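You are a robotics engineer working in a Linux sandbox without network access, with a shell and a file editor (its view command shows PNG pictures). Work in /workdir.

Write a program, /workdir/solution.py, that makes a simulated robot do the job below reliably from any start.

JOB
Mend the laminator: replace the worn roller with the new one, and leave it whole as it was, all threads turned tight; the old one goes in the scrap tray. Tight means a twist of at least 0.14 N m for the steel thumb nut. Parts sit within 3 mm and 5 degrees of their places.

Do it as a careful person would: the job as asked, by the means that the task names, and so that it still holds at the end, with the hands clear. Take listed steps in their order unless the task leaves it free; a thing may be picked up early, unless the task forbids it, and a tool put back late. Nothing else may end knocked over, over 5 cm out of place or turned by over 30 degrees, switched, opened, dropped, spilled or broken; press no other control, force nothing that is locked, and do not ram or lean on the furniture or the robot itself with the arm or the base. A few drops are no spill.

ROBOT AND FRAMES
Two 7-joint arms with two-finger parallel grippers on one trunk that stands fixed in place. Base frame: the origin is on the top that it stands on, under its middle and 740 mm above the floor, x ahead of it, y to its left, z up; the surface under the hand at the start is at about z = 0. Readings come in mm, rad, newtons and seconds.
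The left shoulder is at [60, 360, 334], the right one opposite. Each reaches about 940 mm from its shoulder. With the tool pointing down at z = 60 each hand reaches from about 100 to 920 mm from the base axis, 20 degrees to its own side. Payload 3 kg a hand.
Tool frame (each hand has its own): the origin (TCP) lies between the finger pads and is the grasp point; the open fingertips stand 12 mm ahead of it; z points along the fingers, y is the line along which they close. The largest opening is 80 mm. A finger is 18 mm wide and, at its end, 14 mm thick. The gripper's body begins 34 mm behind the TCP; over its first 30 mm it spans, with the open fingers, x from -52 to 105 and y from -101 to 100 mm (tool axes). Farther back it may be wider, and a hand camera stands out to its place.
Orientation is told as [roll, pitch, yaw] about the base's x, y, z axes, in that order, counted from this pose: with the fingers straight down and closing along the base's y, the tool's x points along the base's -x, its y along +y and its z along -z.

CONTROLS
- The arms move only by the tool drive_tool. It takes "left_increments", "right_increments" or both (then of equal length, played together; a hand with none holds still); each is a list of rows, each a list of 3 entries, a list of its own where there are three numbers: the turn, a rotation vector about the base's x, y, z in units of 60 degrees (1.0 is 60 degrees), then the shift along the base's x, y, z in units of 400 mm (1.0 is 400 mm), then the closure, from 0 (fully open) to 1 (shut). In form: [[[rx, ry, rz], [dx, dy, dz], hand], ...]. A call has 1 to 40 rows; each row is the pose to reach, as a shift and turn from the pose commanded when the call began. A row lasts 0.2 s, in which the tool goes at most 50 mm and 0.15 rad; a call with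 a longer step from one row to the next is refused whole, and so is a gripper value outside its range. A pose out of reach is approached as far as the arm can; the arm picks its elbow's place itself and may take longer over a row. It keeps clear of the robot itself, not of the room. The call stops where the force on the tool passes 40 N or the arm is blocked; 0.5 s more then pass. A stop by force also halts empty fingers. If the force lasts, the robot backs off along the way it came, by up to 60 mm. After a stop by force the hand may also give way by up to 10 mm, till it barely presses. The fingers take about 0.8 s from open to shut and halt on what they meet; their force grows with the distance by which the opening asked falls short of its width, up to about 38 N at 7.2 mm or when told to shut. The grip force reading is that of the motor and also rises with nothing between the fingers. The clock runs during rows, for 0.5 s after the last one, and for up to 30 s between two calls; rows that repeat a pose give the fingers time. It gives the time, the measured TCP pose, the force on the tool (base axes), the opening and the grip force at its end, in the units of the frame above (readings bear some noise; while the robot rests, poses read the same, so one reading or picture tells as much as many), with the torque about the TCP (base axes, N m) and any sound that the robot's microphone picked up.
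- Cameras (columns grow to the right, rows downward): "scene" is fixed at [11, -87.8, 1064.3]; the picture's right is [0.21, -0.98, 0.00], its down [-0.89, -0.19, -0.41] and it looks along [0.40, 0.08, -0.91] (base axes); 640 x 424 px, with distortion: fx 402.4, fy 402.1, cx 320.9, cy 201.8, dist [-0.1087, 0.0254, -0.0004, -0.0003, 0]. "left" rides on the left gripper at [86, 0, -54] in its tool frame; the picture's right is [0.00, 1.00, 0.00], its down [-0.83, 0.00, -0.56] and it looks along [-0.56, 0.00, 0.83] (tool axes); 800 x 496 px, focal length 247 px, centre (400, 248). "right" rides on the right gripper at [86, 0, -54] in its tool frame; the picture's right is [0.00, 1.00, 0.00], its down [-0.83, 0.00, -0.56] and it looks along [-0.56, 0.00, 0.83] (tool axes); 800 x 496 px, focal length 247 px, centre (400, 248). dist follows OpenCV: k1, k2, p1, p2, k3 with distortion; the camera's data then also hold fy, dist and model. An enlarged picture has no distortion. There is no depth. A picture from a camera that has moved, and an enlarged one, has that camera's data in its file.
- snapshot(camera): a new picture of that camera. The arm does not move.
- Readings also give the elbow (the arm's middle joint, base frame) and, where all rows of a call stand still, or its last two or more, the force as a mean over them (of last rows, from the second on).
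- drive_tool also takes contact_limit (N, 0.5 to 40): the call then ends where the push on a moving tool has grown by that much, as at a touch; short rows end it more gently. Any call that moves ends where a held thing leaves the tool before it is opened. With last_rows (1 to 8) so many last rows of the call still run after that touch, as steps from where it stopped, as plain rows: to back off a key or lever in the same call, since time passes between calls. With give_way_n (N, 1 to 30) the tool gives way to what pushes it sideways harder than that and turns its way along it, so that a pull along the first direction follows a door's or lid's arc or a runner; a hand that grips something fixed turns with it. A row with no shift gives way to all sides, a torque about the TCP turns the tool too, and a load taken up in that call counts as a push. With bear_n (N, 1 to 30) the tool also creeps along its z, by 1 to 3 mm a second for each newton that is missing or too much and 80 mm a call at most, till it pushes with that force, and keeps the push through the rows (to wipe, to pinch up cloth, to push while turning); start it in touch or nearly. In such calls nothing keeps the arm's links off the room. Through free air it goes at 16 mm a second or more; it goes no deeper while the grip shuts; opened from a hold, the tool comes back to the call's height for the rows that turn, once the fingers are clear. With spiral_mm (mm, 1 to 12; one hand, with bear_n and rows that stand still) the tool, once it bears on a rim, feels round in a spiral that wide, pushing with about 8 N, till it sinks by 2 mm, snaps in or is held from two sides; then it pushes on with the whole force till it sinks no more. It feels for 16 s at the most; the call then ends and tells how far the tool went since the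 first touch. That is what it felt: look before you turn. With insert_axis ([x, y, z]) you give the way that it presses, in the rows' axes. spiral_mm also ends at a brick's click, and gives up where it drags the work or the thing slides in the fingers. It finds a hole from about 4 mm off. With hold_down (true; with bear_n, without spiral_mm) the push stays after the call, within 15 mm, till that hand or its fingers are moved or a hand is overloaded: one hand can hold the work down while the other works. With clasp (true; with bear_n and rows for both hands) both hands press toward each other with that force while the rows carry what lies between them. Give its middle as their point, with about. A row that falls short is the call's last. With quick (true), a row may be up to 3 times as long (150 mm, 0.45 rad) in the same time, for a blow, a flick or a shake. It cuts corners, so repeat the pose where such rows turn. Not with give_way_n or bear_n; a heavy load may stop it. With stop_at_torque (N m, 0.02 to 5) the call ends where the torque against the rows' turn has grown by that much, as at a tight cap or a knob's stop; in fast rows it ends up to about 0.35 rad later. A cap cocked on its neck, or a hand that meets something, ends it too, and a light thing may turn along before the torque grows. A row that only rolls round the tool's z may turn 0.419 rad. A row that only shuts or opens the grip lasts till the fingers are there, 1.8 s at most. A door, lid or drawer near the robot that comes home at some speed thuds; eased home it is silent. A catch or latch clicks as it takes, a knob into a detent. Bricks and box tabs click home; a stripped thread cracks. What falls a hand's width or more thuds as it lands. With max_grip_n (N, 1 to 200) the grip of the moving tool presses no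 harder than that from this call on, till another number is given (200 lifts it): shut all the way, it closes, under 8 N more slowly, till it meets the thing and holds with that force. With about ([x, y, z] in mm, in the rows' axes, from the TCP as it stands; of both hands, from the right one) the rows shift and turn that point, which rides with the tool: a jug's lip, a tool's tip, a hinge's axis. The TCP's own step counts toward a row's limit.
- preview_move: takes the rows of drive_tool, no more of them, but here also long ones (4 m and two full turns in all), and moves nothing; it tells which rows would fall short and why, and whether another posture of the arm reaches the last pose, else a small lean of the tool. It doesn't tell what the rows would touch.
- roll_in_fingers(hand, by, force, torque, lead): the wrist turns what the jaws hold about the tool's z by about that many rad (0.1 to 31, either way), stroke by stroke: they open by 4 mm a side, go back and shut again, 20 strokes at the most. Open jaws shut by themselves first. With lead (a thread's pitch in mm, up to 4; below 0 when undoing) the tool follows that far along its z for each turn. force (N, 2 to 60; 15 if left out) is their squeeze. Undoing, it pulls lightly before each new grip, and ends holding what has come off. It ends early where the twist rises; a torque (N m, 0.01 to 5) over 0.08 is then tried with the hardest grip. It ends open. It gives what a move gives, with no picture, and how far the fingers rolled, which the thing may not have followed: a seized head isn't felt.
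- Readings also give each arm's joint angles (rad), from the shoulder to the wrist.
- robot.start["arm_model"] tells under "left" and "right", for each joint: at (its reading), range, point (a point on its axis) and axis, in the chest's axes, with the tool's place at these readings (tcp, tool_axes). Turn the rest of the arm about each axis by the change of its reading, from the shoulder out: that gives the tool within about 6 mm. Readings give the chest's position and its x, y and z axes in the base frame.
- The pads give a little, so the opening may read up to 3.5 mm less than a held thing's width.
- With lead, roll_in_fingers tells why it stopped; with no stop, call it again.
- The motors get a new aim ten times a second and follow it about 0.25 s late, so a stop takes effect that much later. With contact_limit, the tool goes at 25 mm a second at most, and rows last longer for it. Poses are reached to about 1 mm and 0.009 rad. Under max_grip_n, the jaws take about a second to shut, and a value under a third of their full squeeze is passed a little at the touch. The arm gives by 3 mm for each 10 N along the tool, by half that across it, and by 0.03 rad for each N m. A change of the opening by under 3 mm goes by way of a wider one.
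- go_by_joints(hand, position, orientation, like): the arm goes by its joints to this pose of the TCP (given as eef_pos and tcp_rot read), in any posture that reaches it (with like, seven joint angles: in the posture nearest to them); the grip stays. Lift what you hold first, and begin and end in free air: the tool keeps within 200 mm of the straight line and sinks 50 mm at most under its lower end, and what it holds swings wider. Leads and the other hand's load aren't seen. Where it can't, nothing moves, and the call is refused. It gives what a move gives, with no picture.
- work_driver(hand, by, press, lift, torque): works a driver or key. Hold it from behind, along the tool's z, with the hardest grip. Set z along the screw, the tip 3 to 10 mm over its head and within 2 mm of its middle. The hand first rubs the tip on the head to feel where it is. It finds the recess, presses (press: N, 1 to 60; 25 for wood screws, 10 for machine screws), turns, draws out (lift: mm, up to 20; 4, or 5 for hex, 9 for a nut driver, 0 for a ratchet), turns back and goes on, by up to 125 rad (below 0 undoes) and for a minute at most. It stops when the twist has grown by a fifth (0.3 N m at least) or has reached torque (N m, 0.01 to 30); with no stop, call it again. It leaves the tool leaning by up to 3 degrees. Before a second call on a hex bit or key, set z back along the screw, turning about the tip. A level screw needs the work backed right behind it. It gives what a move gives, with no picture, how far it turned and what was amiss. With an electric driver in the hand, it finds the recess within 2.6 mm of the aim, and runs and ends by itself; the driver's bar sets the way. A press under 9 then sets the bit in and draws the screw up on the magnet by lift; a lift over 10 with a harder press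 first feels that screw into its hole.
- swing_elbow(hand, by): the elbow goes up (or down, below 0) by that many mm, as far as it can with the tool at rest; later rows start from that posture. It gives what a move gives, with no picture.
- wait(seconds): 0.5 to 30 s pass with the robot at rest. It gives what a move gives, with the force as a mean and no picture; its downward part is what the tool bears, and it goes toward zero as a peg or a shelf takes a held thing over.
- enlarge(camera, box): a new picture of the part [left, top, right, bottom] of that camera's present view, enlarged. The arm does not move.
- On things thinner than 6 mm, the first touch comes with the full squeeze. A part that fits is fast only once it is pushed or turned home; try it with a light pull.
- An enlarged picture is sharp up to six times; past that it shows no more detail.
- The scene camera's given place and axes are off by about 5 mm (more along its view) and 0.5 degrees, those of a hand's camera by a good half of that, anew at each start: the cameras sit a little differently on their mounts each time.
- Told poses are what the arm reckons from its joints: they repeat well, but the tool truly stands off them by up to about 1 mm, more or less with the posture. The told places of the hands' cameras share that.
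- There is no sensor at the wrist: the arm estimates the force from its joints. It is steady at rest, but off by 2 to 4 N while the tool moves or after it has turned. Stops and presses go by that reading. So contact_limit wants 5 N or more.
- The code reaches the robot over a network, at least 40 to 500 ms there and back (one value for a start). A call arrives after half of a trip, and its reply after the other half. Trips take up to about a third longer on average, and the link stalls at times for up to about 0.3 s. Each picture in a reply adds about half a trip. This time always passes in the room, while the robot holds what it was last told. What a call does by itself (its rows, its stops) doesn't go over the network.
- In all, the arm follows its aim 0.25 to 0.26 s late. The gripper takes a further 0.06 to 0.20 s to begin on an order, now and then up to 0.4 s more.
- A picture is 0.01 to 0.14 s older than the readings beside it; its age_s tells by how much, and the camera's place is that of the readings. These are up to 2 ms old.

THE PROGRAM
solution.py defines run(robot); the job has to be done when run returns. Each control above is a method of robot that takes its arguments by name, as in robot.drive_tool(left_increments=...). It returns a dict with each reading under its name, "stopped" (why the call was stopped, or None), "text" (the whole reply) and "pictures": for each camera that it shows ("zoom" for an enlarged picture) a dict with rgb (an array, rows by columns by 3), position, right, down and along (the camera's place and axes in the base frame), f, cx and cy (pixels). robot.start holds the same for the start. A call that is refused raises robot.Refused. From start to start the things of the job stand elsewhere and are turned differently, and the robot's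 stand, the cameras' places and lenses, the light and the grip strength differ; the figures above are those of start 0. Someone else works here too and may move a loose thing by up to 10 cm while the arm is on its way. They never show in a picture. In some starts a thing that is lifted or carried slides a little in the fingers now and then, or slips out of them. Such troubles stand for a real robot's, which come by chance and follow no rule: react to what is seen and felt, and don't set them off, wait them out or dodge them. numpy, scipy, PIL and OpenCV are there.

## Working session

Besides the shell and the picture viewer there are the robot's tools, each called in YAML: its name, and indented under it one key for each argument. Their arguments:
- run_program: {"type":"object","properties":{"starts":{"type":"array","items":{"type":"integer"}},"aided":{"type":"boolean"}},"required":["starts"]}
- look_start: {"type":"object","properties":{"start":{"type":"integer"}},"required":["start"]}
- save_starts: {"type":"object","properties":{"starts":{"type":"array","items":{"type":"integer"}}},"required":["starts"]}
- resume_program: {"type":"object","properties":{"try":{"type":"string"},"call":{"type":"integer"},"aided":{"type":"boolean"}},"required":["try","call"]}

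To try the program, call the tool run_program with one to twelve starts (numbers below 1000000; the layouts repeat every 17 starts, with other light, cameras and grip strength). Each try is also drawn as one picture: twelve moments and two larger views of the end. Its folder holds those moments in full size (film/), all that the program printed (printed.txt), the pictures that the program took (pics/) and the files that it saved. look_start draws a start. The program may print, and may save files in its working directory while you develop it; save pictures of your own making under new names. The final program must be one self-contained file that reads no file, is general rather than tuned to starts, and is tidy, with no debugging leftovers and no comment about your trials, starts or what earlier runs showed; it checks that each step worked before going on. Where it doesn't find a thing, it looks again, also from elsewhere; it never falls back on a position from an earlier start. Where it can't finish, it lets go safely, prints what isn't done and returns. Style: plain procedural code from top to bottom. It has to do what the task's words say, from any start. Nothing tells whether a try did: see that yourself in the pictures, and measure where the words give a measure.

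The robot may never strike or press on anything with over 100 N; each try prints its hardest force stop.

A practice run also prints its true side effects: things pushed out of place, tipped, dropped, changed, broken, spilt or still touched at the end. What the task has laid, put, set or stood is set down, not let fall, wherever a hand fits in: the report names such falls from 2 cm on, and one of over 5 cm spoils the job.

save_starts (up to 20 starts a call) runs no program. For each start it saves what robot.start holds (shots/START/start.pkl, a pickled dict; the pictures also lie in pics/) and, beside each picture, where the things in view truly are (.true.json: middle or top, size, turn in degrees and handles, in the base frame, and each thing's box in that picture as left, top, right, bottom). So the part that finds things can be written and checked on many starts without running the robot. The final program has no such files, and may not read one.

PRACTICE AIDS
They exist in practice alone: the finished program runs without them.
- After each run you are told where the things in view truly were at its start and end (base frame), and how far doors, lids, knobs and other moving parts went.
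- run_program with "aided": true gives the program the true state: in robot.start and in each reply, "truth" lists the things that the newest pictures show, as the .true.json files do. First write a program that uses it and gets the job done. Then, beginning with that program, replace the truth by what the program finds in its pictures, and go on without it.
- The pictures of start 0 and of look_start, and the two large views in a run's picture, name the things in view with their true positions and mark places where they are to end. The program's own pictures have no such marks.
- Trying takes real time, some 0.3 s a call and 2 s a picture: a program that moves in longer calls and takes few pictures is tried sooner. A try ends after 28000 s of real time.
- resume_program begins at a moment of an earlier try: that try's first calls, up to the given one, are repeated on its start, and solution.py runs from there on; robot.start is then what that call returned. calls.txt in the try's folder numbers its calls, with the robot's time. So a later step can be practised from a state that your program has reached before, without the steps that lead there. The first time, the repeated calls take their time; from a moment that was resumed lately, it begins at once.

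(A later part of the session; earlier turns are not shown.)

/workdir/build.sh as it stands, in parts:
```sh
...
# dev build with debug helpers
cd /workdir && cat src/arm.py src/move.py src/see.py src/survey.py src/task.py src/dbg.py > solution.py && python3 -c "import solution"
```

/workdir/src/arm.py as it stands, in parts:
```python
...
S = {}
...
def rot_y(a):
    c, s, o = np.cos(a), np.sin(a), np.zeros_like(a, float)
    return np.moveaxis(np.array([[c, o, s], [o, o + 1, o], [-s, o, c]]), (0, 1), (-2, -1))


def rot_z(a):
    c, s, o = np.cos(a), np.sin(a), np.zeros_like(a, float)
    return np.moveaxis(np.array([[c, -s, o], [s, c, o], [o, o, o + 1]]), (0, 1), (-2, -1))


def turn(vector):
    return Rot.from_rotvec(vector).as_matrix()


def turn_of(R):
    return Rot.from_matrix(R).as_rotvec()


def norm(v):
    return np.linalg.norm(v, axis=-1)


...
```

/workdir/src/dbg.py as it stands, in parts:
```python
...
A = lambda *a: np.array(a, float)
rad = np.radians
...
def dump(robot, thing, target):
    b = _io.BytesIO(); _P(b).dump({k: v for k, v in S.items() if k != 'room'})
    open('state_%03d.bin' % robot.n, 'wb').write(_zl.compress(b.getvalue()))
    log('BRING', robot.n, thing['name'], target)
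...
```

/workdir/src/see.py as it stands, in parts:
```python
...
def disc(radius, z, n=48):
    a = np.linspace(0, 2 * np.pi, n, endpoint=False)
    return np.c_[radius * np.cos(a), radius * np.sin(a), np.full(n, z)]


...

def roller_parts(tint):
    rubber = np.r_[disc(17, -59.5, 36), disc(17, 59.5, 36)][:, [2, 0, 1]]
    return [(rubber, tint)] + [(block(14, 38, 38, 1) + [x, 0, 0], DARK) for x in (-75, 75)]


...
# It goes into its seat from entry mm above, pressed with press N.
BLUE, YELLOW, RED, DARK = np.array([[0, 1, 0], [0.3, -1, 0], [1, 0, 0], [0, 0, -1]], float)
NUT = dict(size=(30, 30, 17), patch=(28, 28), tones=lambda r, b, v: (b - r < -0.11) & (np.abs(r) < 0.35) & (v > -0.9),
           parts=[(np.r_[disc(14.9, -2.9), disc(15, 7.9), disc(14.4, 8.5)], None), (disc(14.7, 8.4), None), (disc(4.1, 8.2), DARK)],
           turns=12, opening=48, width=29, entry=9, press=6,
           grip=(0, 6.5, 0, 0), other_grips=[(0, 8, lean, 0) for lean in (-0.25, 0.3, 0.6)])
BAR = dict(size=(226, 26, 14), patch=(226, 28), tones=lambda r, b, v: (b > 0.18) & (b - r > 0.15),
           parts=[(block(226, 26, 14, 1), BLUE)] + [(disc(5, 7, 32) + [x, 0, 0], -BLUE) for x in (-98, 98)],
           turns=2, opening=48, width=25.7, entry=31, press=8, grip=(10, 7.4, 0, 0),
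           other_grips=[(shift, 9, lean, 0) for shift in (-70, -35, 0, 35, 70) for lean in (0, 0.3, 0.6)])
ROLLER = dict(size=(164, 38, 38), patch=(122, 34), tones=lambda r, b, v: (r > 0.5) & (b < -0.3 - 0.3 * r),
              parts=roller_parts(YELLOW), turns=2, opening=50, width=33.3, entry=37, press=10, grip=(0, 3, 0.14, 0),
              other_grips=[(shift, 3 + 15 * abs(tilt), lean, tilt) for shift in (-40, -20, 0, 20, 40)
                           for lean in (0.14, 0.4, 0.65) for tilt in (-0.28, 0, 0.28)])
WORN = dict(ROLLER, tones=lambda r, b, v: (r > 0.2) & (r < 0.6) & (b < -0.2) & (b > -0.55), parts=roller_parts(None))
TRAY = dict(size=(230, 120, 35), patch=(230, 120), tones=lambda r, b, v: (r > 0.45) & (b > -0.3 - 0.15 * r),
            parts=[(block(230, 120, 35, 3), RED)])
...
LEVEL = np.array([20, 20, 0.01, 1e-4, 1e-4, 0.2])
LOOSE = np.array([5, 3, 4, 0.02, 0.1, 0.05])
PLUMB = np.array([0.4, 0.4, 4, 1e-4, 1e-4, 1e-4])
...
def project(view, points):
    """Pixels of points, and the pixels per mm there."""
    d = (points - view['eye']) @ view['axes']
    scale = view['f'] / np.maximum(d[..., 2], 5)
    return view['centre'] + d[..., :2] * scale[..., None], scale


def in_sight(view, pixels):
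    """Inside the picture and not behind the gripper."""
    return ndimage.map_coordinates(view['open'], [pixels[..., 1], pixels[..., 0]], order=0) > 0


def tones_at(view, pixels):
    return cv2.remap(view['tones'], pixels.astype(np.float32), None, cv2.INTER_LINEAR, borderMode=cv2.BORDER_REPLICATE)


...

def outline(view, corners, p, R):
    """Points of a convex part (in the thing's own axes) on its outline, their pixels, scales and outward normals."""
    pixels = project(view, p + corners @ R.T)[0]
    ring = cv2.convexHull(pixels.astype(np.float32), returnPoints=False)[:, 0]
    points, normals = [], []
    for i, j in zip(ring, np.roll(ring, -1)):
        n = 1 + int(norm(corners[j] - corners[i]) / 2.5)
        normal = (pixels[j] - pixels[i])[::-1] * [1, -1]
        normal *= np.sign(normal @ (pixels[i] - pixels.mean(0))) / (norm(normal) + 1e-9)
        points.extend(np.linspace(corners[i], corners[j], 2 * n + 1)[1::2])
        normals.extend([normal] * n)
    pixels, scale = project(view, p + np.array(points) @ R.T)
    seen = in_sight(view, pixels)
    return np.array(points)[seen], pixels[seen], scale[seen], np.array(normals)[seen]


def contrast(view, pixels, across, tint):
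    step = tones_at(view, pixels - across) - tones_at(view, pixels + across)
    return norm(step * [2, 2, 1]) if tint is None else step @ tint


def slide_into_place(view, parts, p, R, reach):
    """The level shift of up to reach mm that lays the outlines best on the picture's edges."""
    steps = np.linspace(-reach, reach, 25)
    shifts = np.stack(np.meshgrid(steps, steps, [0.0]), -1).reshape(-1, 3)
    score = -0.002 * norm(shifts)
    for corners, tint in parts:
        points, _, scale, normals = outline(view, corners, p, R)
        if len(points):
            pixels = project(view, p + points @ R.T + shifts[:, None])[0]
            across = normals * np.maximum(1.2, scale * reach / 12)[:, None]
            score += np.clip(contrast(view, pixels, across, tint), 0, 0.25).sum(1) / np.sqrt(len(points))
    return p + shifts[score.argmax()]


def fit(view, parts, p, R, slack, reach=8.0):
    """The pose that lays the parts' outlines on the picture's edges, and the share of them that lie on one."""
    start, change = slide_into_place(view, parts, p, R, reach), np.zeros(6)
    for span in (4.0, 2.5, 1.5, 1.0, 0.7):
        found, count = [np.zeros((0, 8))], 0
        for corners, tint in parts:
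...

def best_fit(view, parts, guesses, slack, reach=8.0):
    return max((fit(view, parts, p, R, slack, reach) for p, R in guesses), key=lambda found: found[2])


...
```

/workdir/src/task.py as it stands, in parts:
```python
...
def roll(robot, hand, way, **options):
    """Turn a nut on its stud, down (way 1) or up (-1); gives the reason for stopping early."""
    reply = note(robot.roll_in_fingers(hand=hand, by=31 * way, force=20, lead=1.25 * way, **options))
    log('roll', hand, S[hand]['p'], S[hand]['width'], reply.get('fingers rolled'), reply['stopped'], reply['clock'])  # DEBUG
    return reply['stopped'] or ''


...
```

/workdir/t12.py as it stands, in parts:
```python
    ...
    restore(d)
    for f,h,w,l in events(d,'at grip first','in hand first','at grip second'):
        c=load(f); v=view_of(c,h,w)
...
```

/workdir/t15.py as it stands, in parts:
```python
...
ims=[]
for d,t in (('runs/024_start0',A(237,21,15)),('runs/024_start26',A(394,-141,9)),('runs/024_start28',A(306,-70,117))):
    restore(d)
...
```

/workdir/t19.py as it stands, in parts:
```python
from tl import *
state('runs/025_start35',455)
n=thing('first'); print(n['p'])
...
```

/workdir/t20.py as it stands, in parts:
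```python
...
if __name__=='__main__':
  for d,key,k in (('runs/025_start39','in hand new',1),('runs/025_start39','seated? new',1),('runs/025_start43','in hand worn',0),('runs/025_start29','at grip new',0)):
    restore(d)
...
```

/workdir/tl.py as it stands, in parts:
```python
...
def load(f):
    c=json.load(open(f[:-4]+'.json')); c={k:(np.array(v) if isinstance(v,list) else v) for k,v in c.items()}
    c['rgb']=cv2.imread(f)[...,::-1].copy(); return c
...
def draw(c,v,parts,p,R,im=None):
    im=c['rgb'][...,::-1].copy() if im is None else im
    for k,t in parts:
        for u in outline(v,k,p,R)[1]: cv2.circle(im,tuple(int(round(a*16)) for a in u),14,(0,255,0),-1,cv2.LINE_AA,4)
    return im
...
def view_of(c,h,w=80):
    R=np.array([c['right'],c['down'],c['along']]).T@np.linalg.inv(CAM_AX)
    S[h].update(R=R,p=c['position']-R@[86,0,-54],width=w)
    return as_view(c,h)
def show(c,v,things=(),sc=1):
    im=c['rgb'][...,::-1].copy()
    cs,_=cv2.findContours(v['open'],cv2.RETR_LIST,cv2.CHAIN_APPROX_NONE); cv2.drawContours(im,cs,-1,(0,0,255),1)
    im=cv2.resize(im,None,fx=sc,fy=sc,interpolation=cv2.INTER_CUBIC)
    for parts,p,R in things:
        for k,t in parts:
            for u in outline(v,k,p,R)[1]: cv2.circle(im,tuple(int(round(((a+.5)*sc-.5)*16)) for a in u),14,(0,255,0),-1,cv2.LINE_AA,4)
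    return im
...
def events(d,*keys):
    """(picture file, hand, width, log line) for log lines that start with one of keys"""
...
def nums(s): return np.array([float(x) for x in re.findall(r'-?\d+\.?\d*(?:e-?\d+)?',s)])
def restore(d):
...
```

View /workdir/v/a.png

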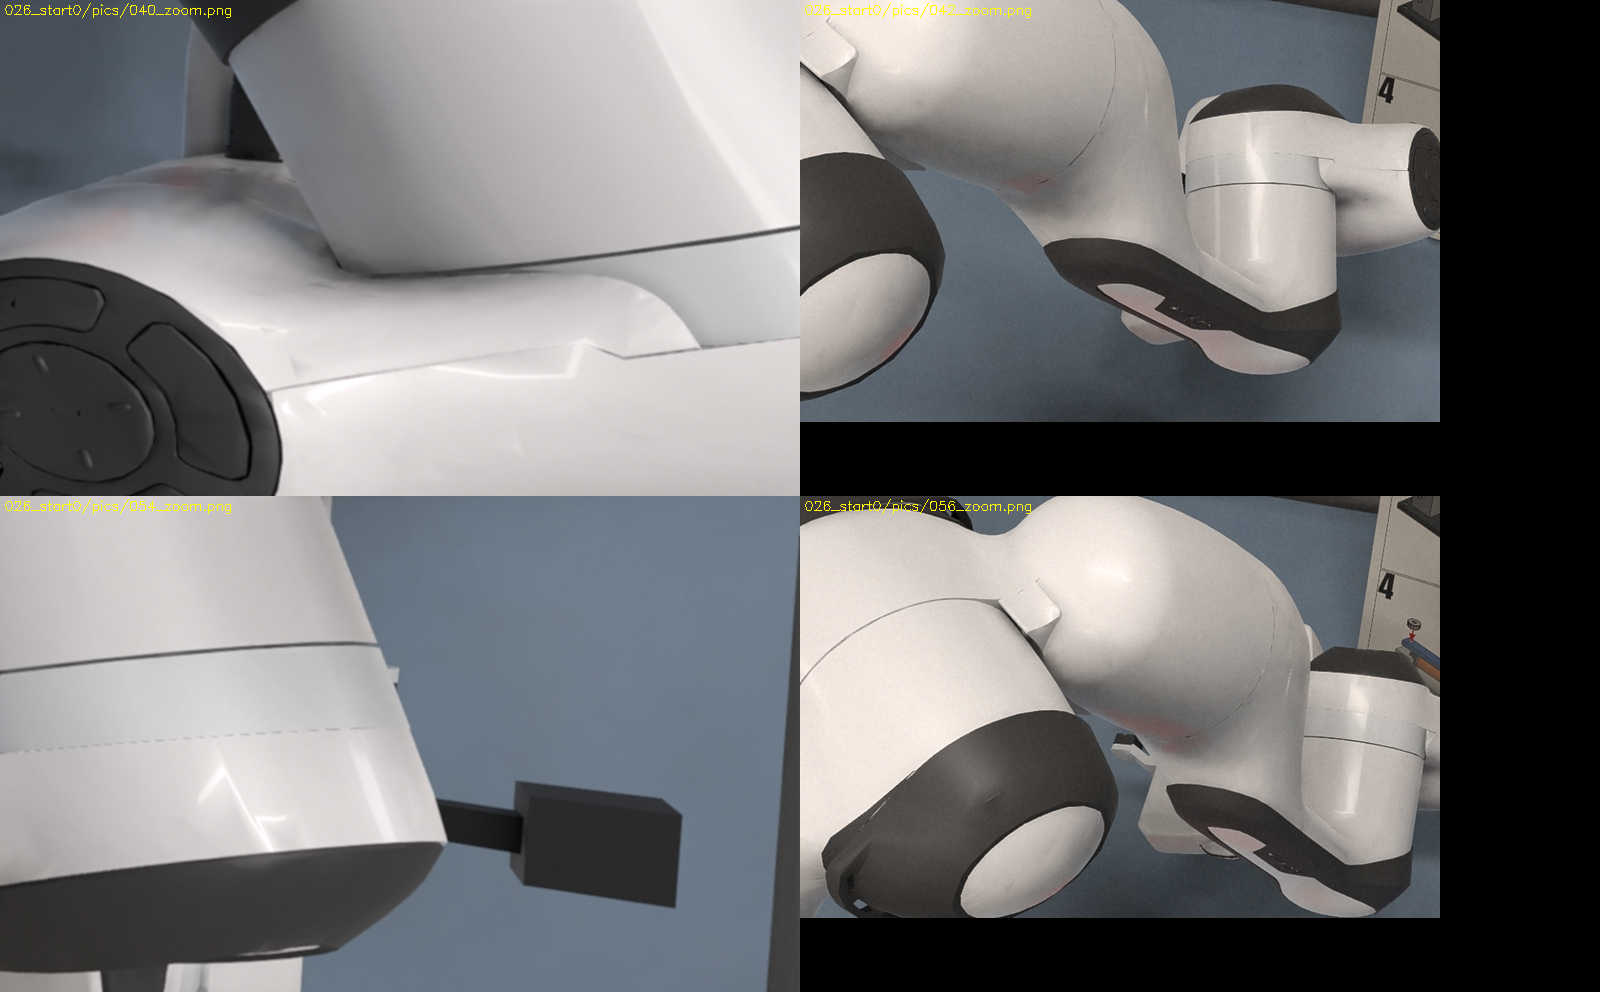

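```bash
cd /workdir && cat > t21.py <<'EOF'
from tl import *
ims=[]
for d in ('runs/025_start39','runs/025_start35','runs/024_start26','runs/024_start0','runs/024_start28'):
    restore(d)
    seen=set()
    for f,h,w,l in events(d,'spot first','spot second','no spot first','no spot second','at grip first','at grip second'):
        for x in l.split('|T')[1].split(';'):
            n=nums(x)
            if len(n)>4 and (n[4]>10 or (n[2]>20 and abs(n[0]-319)>3)):
                c=load(f); v=view_of(c,h,w); u,s=project(v,n[:3])
                key=(tuple(n[:3]),round(s,1))
                if s>1 and key not in seen and in_sight(v,u[None])[0]:
                    seen.add(key); r=int(32*s); u=u.round().astype(int)
                    im=cv2.copyMakeBorder(c['rgb'][...,::-1],200,200,200,200,0)[u[1]-r+200:u[1]+r+200,u[0]-r+200:u[0]+r+200]
                    im=cv2.resize(im,(320,320),interpolation=cv2.INTER_CUBIC); cv2.putText(im,'%s t%d'%(f[5:].replace('pics/',''),n[4]),(2,12),0,0.45,(0,255,255)); ims.append(im); print(f,n[:5],s,l[:70])
ims=ims[:15]
while len(ims)%5: ims.append(0*ims[0])
cv2.imwrite('v/a.png',np.vstack([np.hstack(ims[i:i+5]) for i in range(0,len(ims),5)]))
EOF
python3 t21.py
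```

```text
runs/025_start39/pics/378_left.png [197. -79.   9. 144. 180.] 1.5840147920211476 spot second nut score 0.80 support 0.90 [192.73 -77.83   8.5 ] -4.7 |T
runs/025_start39/pics/381_left.png [197. -79.   9. 144. 180.] 2.4668212508497835 at grip second nut support 0.63 [189.02 -77.19   8.5 ] [-3.71  0.64  0
```

View /workdir/v/a.png

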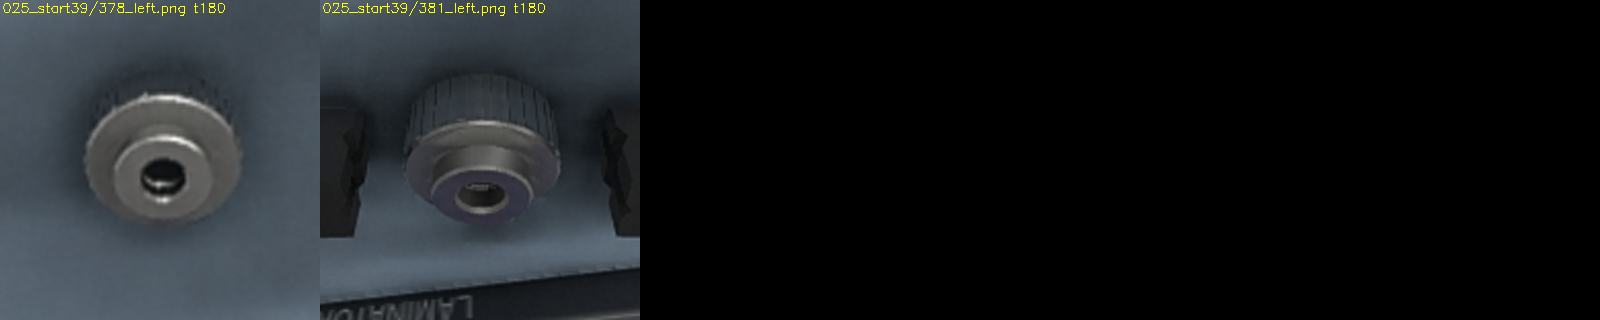

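```bash
cd /workdir && cp -r src old/src_025 && python3 - <<'EOF'
s=open('src/see.py').read()
a=s.index('def outline(view'); b=s.index('def best_fit(')
new='''def outline(view, corners, p, R):
    """Points round the outline of a convex part (in the thing's own axes), their pixels and outward normals."""
    pixels = project(view, p + corners @ R.T)[0]
    ring = cv2.convexHull(pixels.astype(np.float32), returnPoints=False)[:, 0]
    ahead = np.roll(ring, -1)
    normals = (pixels[ahead] - pixels[ring])[:, ::-1] * [1, -1]
    normals *= (np.sign((normals * (pixels[ring] - pixels.mean(0))).sum(1)) / (norm(normals) + 1e-9))[:, None]
    n = 1 + (norm(corners[ahead] - corners[ring]) / 2.5).astype(int)
    side = np.repeat(np.arange(len(n)), n)
    t = ((np.arange(n.sum()) - (n.cumsum() - n)[side] + 0.5) / n[side])[:, None]
    points = (1 - t) * corners[ring[side]] + t * corners[ahead[side]]
    return points, project(view, p + points @ R.T)[0], normals[side]


def visible_outlines(view, parts, p, R):
    """Points, pixels, normals, tints and weights of the parts' outlines, where no gripper or other part hides them."""
    eye, rows = (view['eye'] - p) @ R, []
    lines = [outline(view, corners, p, R) + (corners.min(0), corners.max(0)) for corners, _ in parts]
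    for (points, pixels, normals, low, high), (_, tint) in zip(lines, parts):
        seen = in_sight(view, pixels)
        for _, border, outward, start, end in lines:
            if (end - start).min() > 1 and ((start > high - 0.5) & (eye > start) | (end < low + 0.5) & (eye < end)).any():
                seen &= (pixels @ outward.T - (border * outward).sum(1)).max(1) > 1.5
        rows.append(np.c_[points, pixels, normals, np.tile(np.r_[tint, 1 / np.sqrt(seen.sum() + 1)], (len(seen), 1))][seen])
    return np.split(np.concatenate(rows), [3, 5, 7, 10], 1)


def contrast(view, pixels, across, tints):
    step = tones_at(view, pixels - across) - tones_at(view, pixels + across)
    return np.where(tints.any(-1), (step * tints).sum(-1), norm(step * [2, 2, 1]))


def slide_into_place(view, parts, p, R, reach):
    """The level shift of up to reach mm that lays the outlines best on the picture's edges."""
    steps = np.linspace(-reach, reach, 25)
    shifts = np.stack(np.meshgrid(steps, steps, [0.0]), -1).reshape(-1, 3)
    points, _, normals, tints, weights = visible_outlines(view, parts, p, R)
    if not len(points):
        return p
    pixels, scale = project(view, p + points @ R.T + shifts[:, None])
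    edge = contrast(view, pixels, normals * np.maximum(1.2, scale * reach / 12)[..., None], tints)
    return p + shifts[(np.clip(edge, 0, 0.25) @ weights[:, 0] - 0.002 * norm(shifts)).argmax()]


def fit(view, parts, p, R, slack, reach=8.0):
    """The pose that lays the parts' outlines on the picture's edges, and the share of them that lie on one."""
    start, change, t = slide_into_place(view, parts, p, R, reach), np.zeros(6), np.linspace(-1, 1, 33)
    for span in (4.0, 2.5, 1.5, 1.0, 0.7):
        place, axes = start + R @ change[:3], R @ turn(change[3:])
        points, pixels, normals, tints, _ = visible_outlines(view, parts, place, axes)
        if len(points) < 20:
            return p, R, 0.0
        reaches = span * project(view, place + points @ axes.T)[1][:, None]
        wide, across = np.maximum(reaches, 2.5) * normals, np.maximum(reaches / 10, 1.2) * normals
        edge = contrast(view, pixels[:, None] + t[:, None] * wide[:, None], across[:, None], tints[:, None])
        best = t[(edge * (1 - 0.4 * t ** 2)).argmax(1)]
        sharp = (edge.max(1) > 0.05 + np.median(edge, 1).clip(0) / 2) & (np.abs(best) < 1)
        edges, pulls = pixels + best[:, None] * wide, normals / np.maximum(reaches / 5, 0.6)

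        def misses(c):
            return ((project(view, start + R @ c[:3] + points @ (R @ turn(c[3:])).T)[0] - edges) * pulls).sum(1)[sharp]

        change = least_squares(lambda c: np.r_[np.arcsinh(misses(c)), c / slack], change, x_scale=slack, max_nfev=15).x
    return start + R @ change[:3], R @ turn(change[3:]), (np.abs(misses(change)) < 3).sum() / len(points)


'''
s=s[:a]+new+s[b:]
s=s.replace("BLUE, YELLOW, RED, DARK = np.array([[0, 1, 0], [0.3, -1, 0], [1, 0, 0], [0, 0, -1]], float)","BLUE, YELLOW, RED, DARK, ANY = np.array([[0, 1, 0], [0.3, -1, 0], [1, 0, 0], [0, 0, -1], [0, 0, 0]], float)")
s=s.replace("parts=[(np.r_[disc(14.9, -2.9), disc(15, 7.9), disc(14.4, 8.5)], None), (disc(14.7, 8.4), None), (disc(4.1, 8.2), DARK)],","parts=nut_parts(0),")
s=s.replace("roller_parts(None)","roller_parts(ANY)")
s=s.replace("def roller_parts(tint):",'''def nut_parts(quarters):
    head, collar = np.r_[disc(14.9, -2.9), disc(15, 7.9), disc(14.4, 8.5)], np.r_[disc(9, -8.5), disc(9, -2.9)]
    parts = [(head, ANY), (disc(14.7, 8.4), ANY), (disc(4.1, 8.2), DARK),
             (collar, ANY), (disc(14.7, -2.8), ANY), (disc(8.8, -8.4), ANY), (disc(4.1, -8.2), DARK)]
    return [(corners @ rot_y(quarters * np.pi / 2), tint) for corners, tint in parts]


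def roller_parts(tint):''')
open('src/see.py','w').write(s)
t=open('tl.py').read()
t=t.replace("""        for k,t in parts:
            for u in outline(v,k,p,R)[1]: cv2.circle(im,tuple(int(round(((a+.5)*sc-.5)*16)) for a in u),14,(0,255,0),-1,cv2.LINE_AA,4)""","""        for u in visible_outlines(v,parts,p,R)[1]: cv2.circle(im,tuple(int(round(((a+.5)*sc-.5)*16)) for a in u),14,(0,255,0),-1,cv2.LINE_AA,4)""")
open('tl.py','w').write(t)
EOF
cat > t22.py <<'EOF'
from tl import *
from multiprocessing import Pool
KEY={'new':'roller','worn':'worn','bar':'pressu','first':'steel','second':'steel','tray':'scrap'}
KIND={'new':ROLLER,'worn':WORN,'bar':BAR,'first':NUT,'second':NUT,'tray':TRAY}
def one(d):
    restore(d); out=[]
    for f,h,w,l in events(d,'in hand','seated?','at grip','spot','on stud'):
        ev=[k for k in ('in hand','seated?','at grip','spot','on stud') if l.startswith(k)][0]
        name='first' if ev=='on stud' else l[len(ev):].split()[0]; kind=KIND[name]
        if ev=='spot' and 'left' in h and 0: continue
        old=float(l.split('support ')[1].split()[0])
        c=load(f); w={'in hand':kind.get('width',0),'at grip':kind.get('opening',0),'on stud':48}.get(ev,80); v=view_of(c,h,w)
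        T=[nums(x) for x in l.split('|T')[1].split(';') if x.strip().startswith(KEY[name])]
        if name=='tray': T=[t for t in T if t[2]>10]
        if not T: continue
        est=nums(l.split('support ')[1].split('|T')[0])[1:4] if ev in('spot','at grip','in hand') else S[h]['p']
        t=min(T,key=lambda t:norm(t[:3]-est))
        if norm(t[:3]-est)>130 or t[4]>3: continue
        p=t[:3].copy(); R=rot_z(rad(t[3]))
        if project(v,p)[1]<0.9: continue
        if p[2]<30: p[2]=kind['size'][2]/2+(4 if t[2]>21 else 0)
        slack,reach={'in hand':(PLUMB,1) if kind is NUT else (LOOSE,6),'seated?':(PLUMB,1) if kind is NUT else (LOOSE,4),'on stud':(PLUMB,.5)}.get(ev,(LEVEL,6))
        t0=time.time(); q,Q,s=fit(v,kind['parts'],p,R,slack,reach)
        out.append((ev,'nut' if kind is NUT else name,old,s,*((q-p)@R),*np.degrees(turn_of(R.T@Q)),time.time()-t0,f))
    return out
if __name__=='__main__':
    rows=sum(Pool(6).map(one,sorted(glob.glob(sys.argv[1]))),[])
    pickle.dump(rows,open('/tmp/rows.pkl','wb'))
    for k in sorted({r[:2] for r in rows}):
        a=np.array([r[2:-1] for r in rows if r[:2]==k])
        print('%-8s %-5s n%3d old %.2f/%.2f new %.2f/%.2f'%(*k,len(a),np.median(a[:,0]),a[:,0].min(),np.median(a[:,1]),a[:,1].min()),'mean',a[:,2:8].mean(0).round(1),'max',np.abs(a[:,2:8]).max(0).round(1),'t%.2f'%a[:,8].mean())
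EOF
nproc; OMP_NUM_THREADS=1 python3 t22.py 'runs/025_*'
```

```text
2
at grip  bar   n  8 old 0.92/0.00 new 0.93/0.76 mean [-0.1  0.2  0.   0.  -0.  -0.3] max [1.  1.2 0.  0.  0.  0.8] t0.11
at grip  new   n  8 old 0.85/0.83 new 0.94/0.93 mean [ 0.  -0.2 -0.   0.   0.  -0.3] max [1.5 1.7 0.  0.  0.  0.4] t0.13
at grip  nut   n  9 old 0.99/0.97 new 0.99/0.97 mean [-0.  -0.2  0.  -0.  -0.   0.8] max [0.9 1.5 0.  0.  0.  6.3] t0.11
at grip  worn  n 35 old 0.84/0.00 new 0.92/0.83 mean [-0.1 -0.2 -0.   0.   0.  -0. ] max [1.1 1.1 0.  0.  0.  0.8] t0.16
in hand  bar   n 17 old 0.99/0.62 new 0.98/0.52 mean [ 0.1  0.1 -0.1  0.   0.1 -0.1] max [1.  1.4 2.5 0.5 1.8 0.7] t0.12
in hand  new   n  9 old 0.81/0.80 new 0.92/0.90 mean [ 0.3  0.1 -0.7 -0.1  0.2 -0.2] max [1.3 0.9 1.4 0.9 1.2 0.4] t0.10
in hand  nut   n 31 old 1.00/0.00 new 1.00/0.91 mean [-0.1 -0.2  0.3 -0.  -0.   0. ] max [1.4 1.8 3.5 0.  0.  0. ] t0.11
in hand  worn  n 43 old 0.82/0.56 new 0.93/0.51 mean [-0.1  0.  -0.1 -0.   0.1 -0.1] max [3.1 5.5 3.1 2.4 0.7 1.5] t0.14
on stud  nut   n104 old 0.99/0.87 new 0.99/0.86 mean [-0.2 -0.2  0.7  0.   0.   0. ] max [2.4 2.  2.2 0.  0.  0. ] t0.13
seated?  bar   n  5 old 0.94/0.93 new 0.94/0.93 mean [-0.2  0.1  1.   0.2  0.5 -0.3] max [1.1 1.1 1.2 1.7 0.7 0.6] t0.11
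seated?  new   n  8 old 0.82/0.79 new 0.88/0.85 mean [ 0.3 -0.4 -1.4  0.  -0.8 -0.1] max [1.3 1.6 2.5 2.9 3.1 0.5] t0.19
seated?  nut   n  7 old 0.98/0.96 new 0.98/0.97 mean [ 0.4 -0.3  1.5  0.   0.   0. ] max [2.3 1.7 2.4 0.  0.  0. ] t0.09
spot     bar   n 26 old 0.83/0.66 new 0.83/0.66 mean [-0.1  0.2  0.   0.  -0.  -0.2] max [0.9 1.1 0.  0.  0.  1. ] t0.14
spot     new   n 11 old 0.91/0.87 new 0.96/0.94 mean [-0.4 -0.  -0.  -0.   0.  -0.2] max [1.5 1.3 0.  0.  0.  0.5] t0.14
spot     nut   n 32 old 0.97/0.94 new 0.97/0.94 mean [-0.2 -0.3  0.   0.  -0.   0.1] max [1.4 1.7 0.  0.  0.  1.7] t0.18
spot     tray  n 11 old 0.82/0.63 new 0.63/0.58 mean [ 2.3 -0.3  0.  -0.  -0.  -0. ] max [9.8 1.7 0.  0.  0.  0.7] t0.19
spot     worn  n 84 old 0.88/0.72 new 0.91/0.75 mean [-0.3 -0.1 -0.   0.   0.   0. ] max [2.6 1.2 0.  0.  0.  0.8] t0.20
```

```bash
cd /workdir && cat > t23.py <<'EOF'
from tl import *
ims=[]
for d in ('runs/025_start30','runs/025_start36','runs/025_start38','runs/025_start43'):
    restore(d)
    for f,h,w,l in events(d,'no spot tray','spot tray'):
        c=load(f); v=view_of(c,h,33)
        if c['position'][2]<250:
            T=[nums(x) for x in l.split('|T')[1].split(';')]
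            t=T[0]; ims.append(show(c,v,[(TRAY['parts'],A(t[0],t[1],17.5),rot_z(rad(t[3])))],1)); break
cv2.imwrite('v/a.png',np.vstack([np.hstack(ims[:2]),np.hstack(ims[2:])]))
EOF
python3 t23.py
```

```text
(no output)
```

View /workdir/v/a.png

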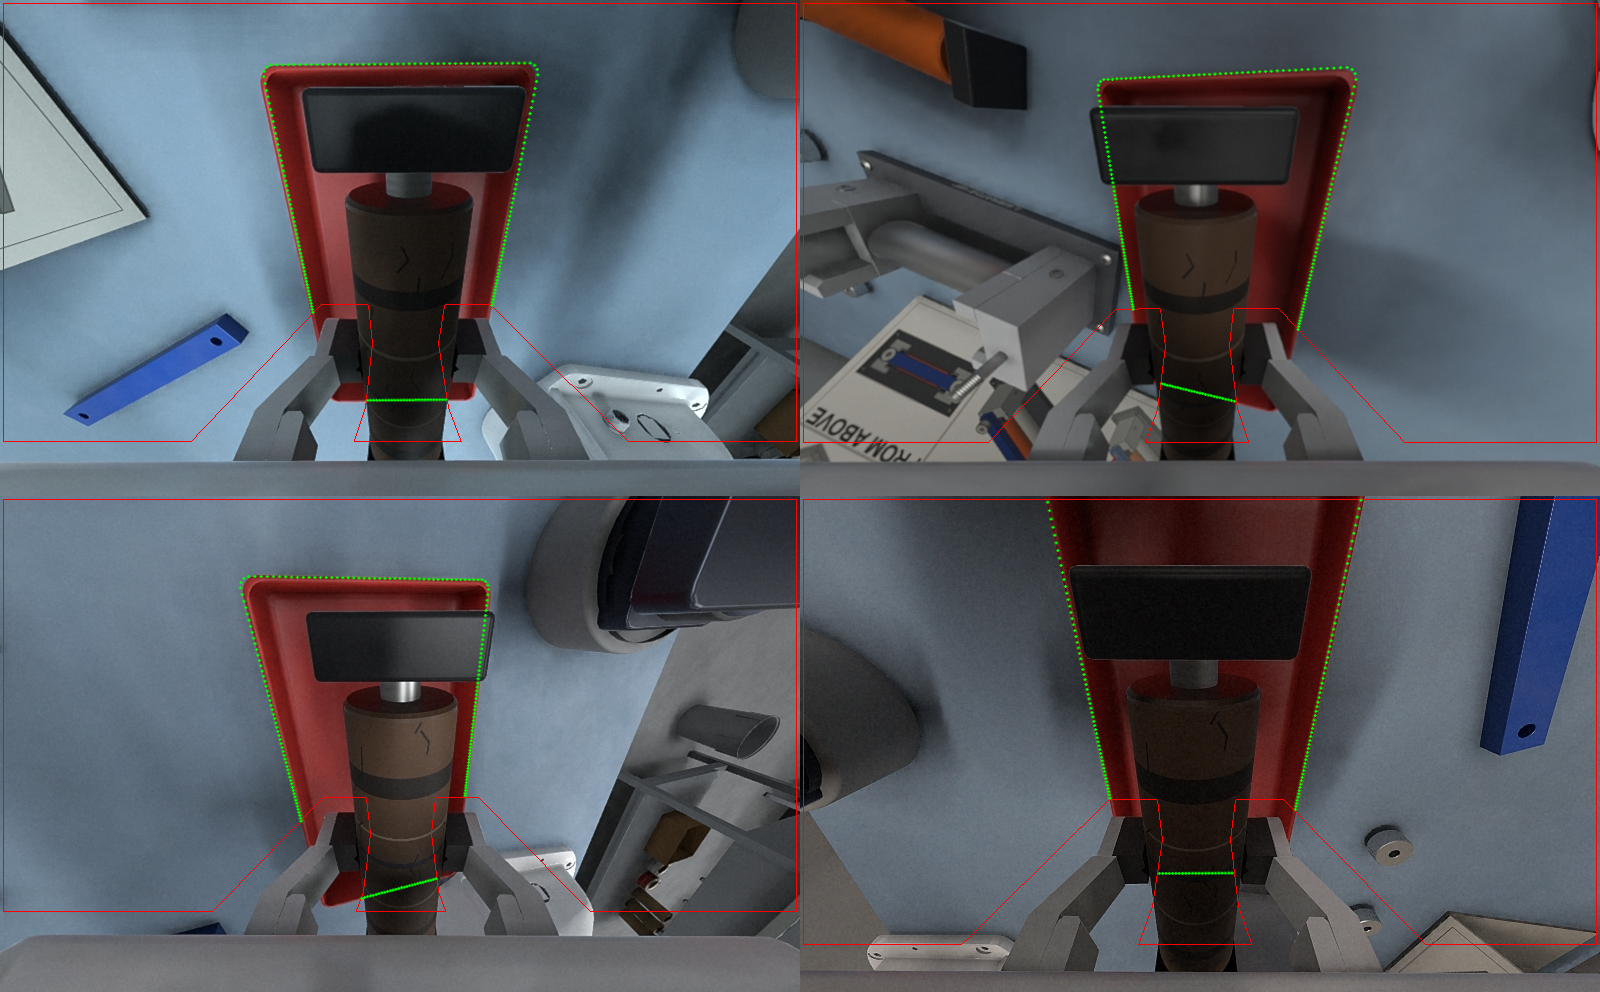

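```bash
cd /workdir && grep -h "^roll" runs/025_start29/log.txt | cut -c1-200 | head -14; grep -h "^twist" runs/025_*/log.txt; cat runs/026_start0/pics/040_zoom.json; cat runs/026_start0/pics/039_right.json; grep -n "enlarge" runs/026_start0/calls.txt
```

```text
roll left [ 319.1 -132.6  127.2] 45.8 -14.329 None 170.6
roll left [ 319.4 -131.6  130.5] 44.7 -15.708 None 246.5
roll left [ 318.5 -132.3  136.3] 28.9 -9.425 it has come off its thread and is still held 293.4
roll left [ 319.  -327.9  126.7] 45.8 -16.074 None 408.1
roll left [ 318.9 -328.2  130.4] 45.8 -15.533 None 484.5
roll left [ 319.7 -327.7  131.2] 46.5 -7.034 it turns too hard, or the strokes slip, at about 0.51 N m 548.2
roll left [ 319.2 -131.7  127.8] 44.7 18.151 None 1010.3
roll left [ 319.1 -132.   124.9] 44.7 15.708 None 1073.5
roll left [ 319.2 -131.9  124.3] 45.0 3.63 the twist at the wrist rose to the torque asked for 1116.6
roll left [ 318.9 -327.6  127.6] 44.7 20.071 None 1242.5
roll left [ 318.8 -327.5  125. ] 44.7 15.708 None 1305.2
roll left [ 319.2 -327.8  125.5] 45.0 1.937 the twist at the wrist rose to the torque asked for 1331.7
twist -0.08 0.33 [ 319.2 -131.8  124.3]
twist 0.12 0.22000000000000003 [ 319.1 -327.8  125.5]
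twist 0.3 0.41 [318.1 -31.9 123.9]
twist 0.01 0.5 [ 318.5 -228.3  123.1]
twist 0.03 0.43999999999999995 [318.5 -32.1 124.8]
twist -0.18 0.38 [ 319.5 -131.6  124.1]
twist 0.08 0.63 [ 319.4 -327.6  123.4]
{"position": [354.0, -330.0, 611.9], "right": [0.0003, 1.0, -0.0012], "down": [0.9988, -0.0002, 0.049], "along": [0.0489, -0.0011, -0.9988], "f": 1513.9, "cx": -1403.4, "cy": -36.7, "age_s": 0.02}{"position": [354.0, -330.0, 612.0], "right": [0.0003, 1.0, -0.0011], "down": [0.9988, -0.0003, 0.0488], "along": [0.0488, -0.0011, -0.9988], "f": 247.2, "cx": 400.0, "cy": 248.0, "age_s": 0.04}32:32 56.4 s enlarge
34:34 56.8 s enlarge
44:44 69.9 s enlarge
46:46 70.3 s enlarge
```

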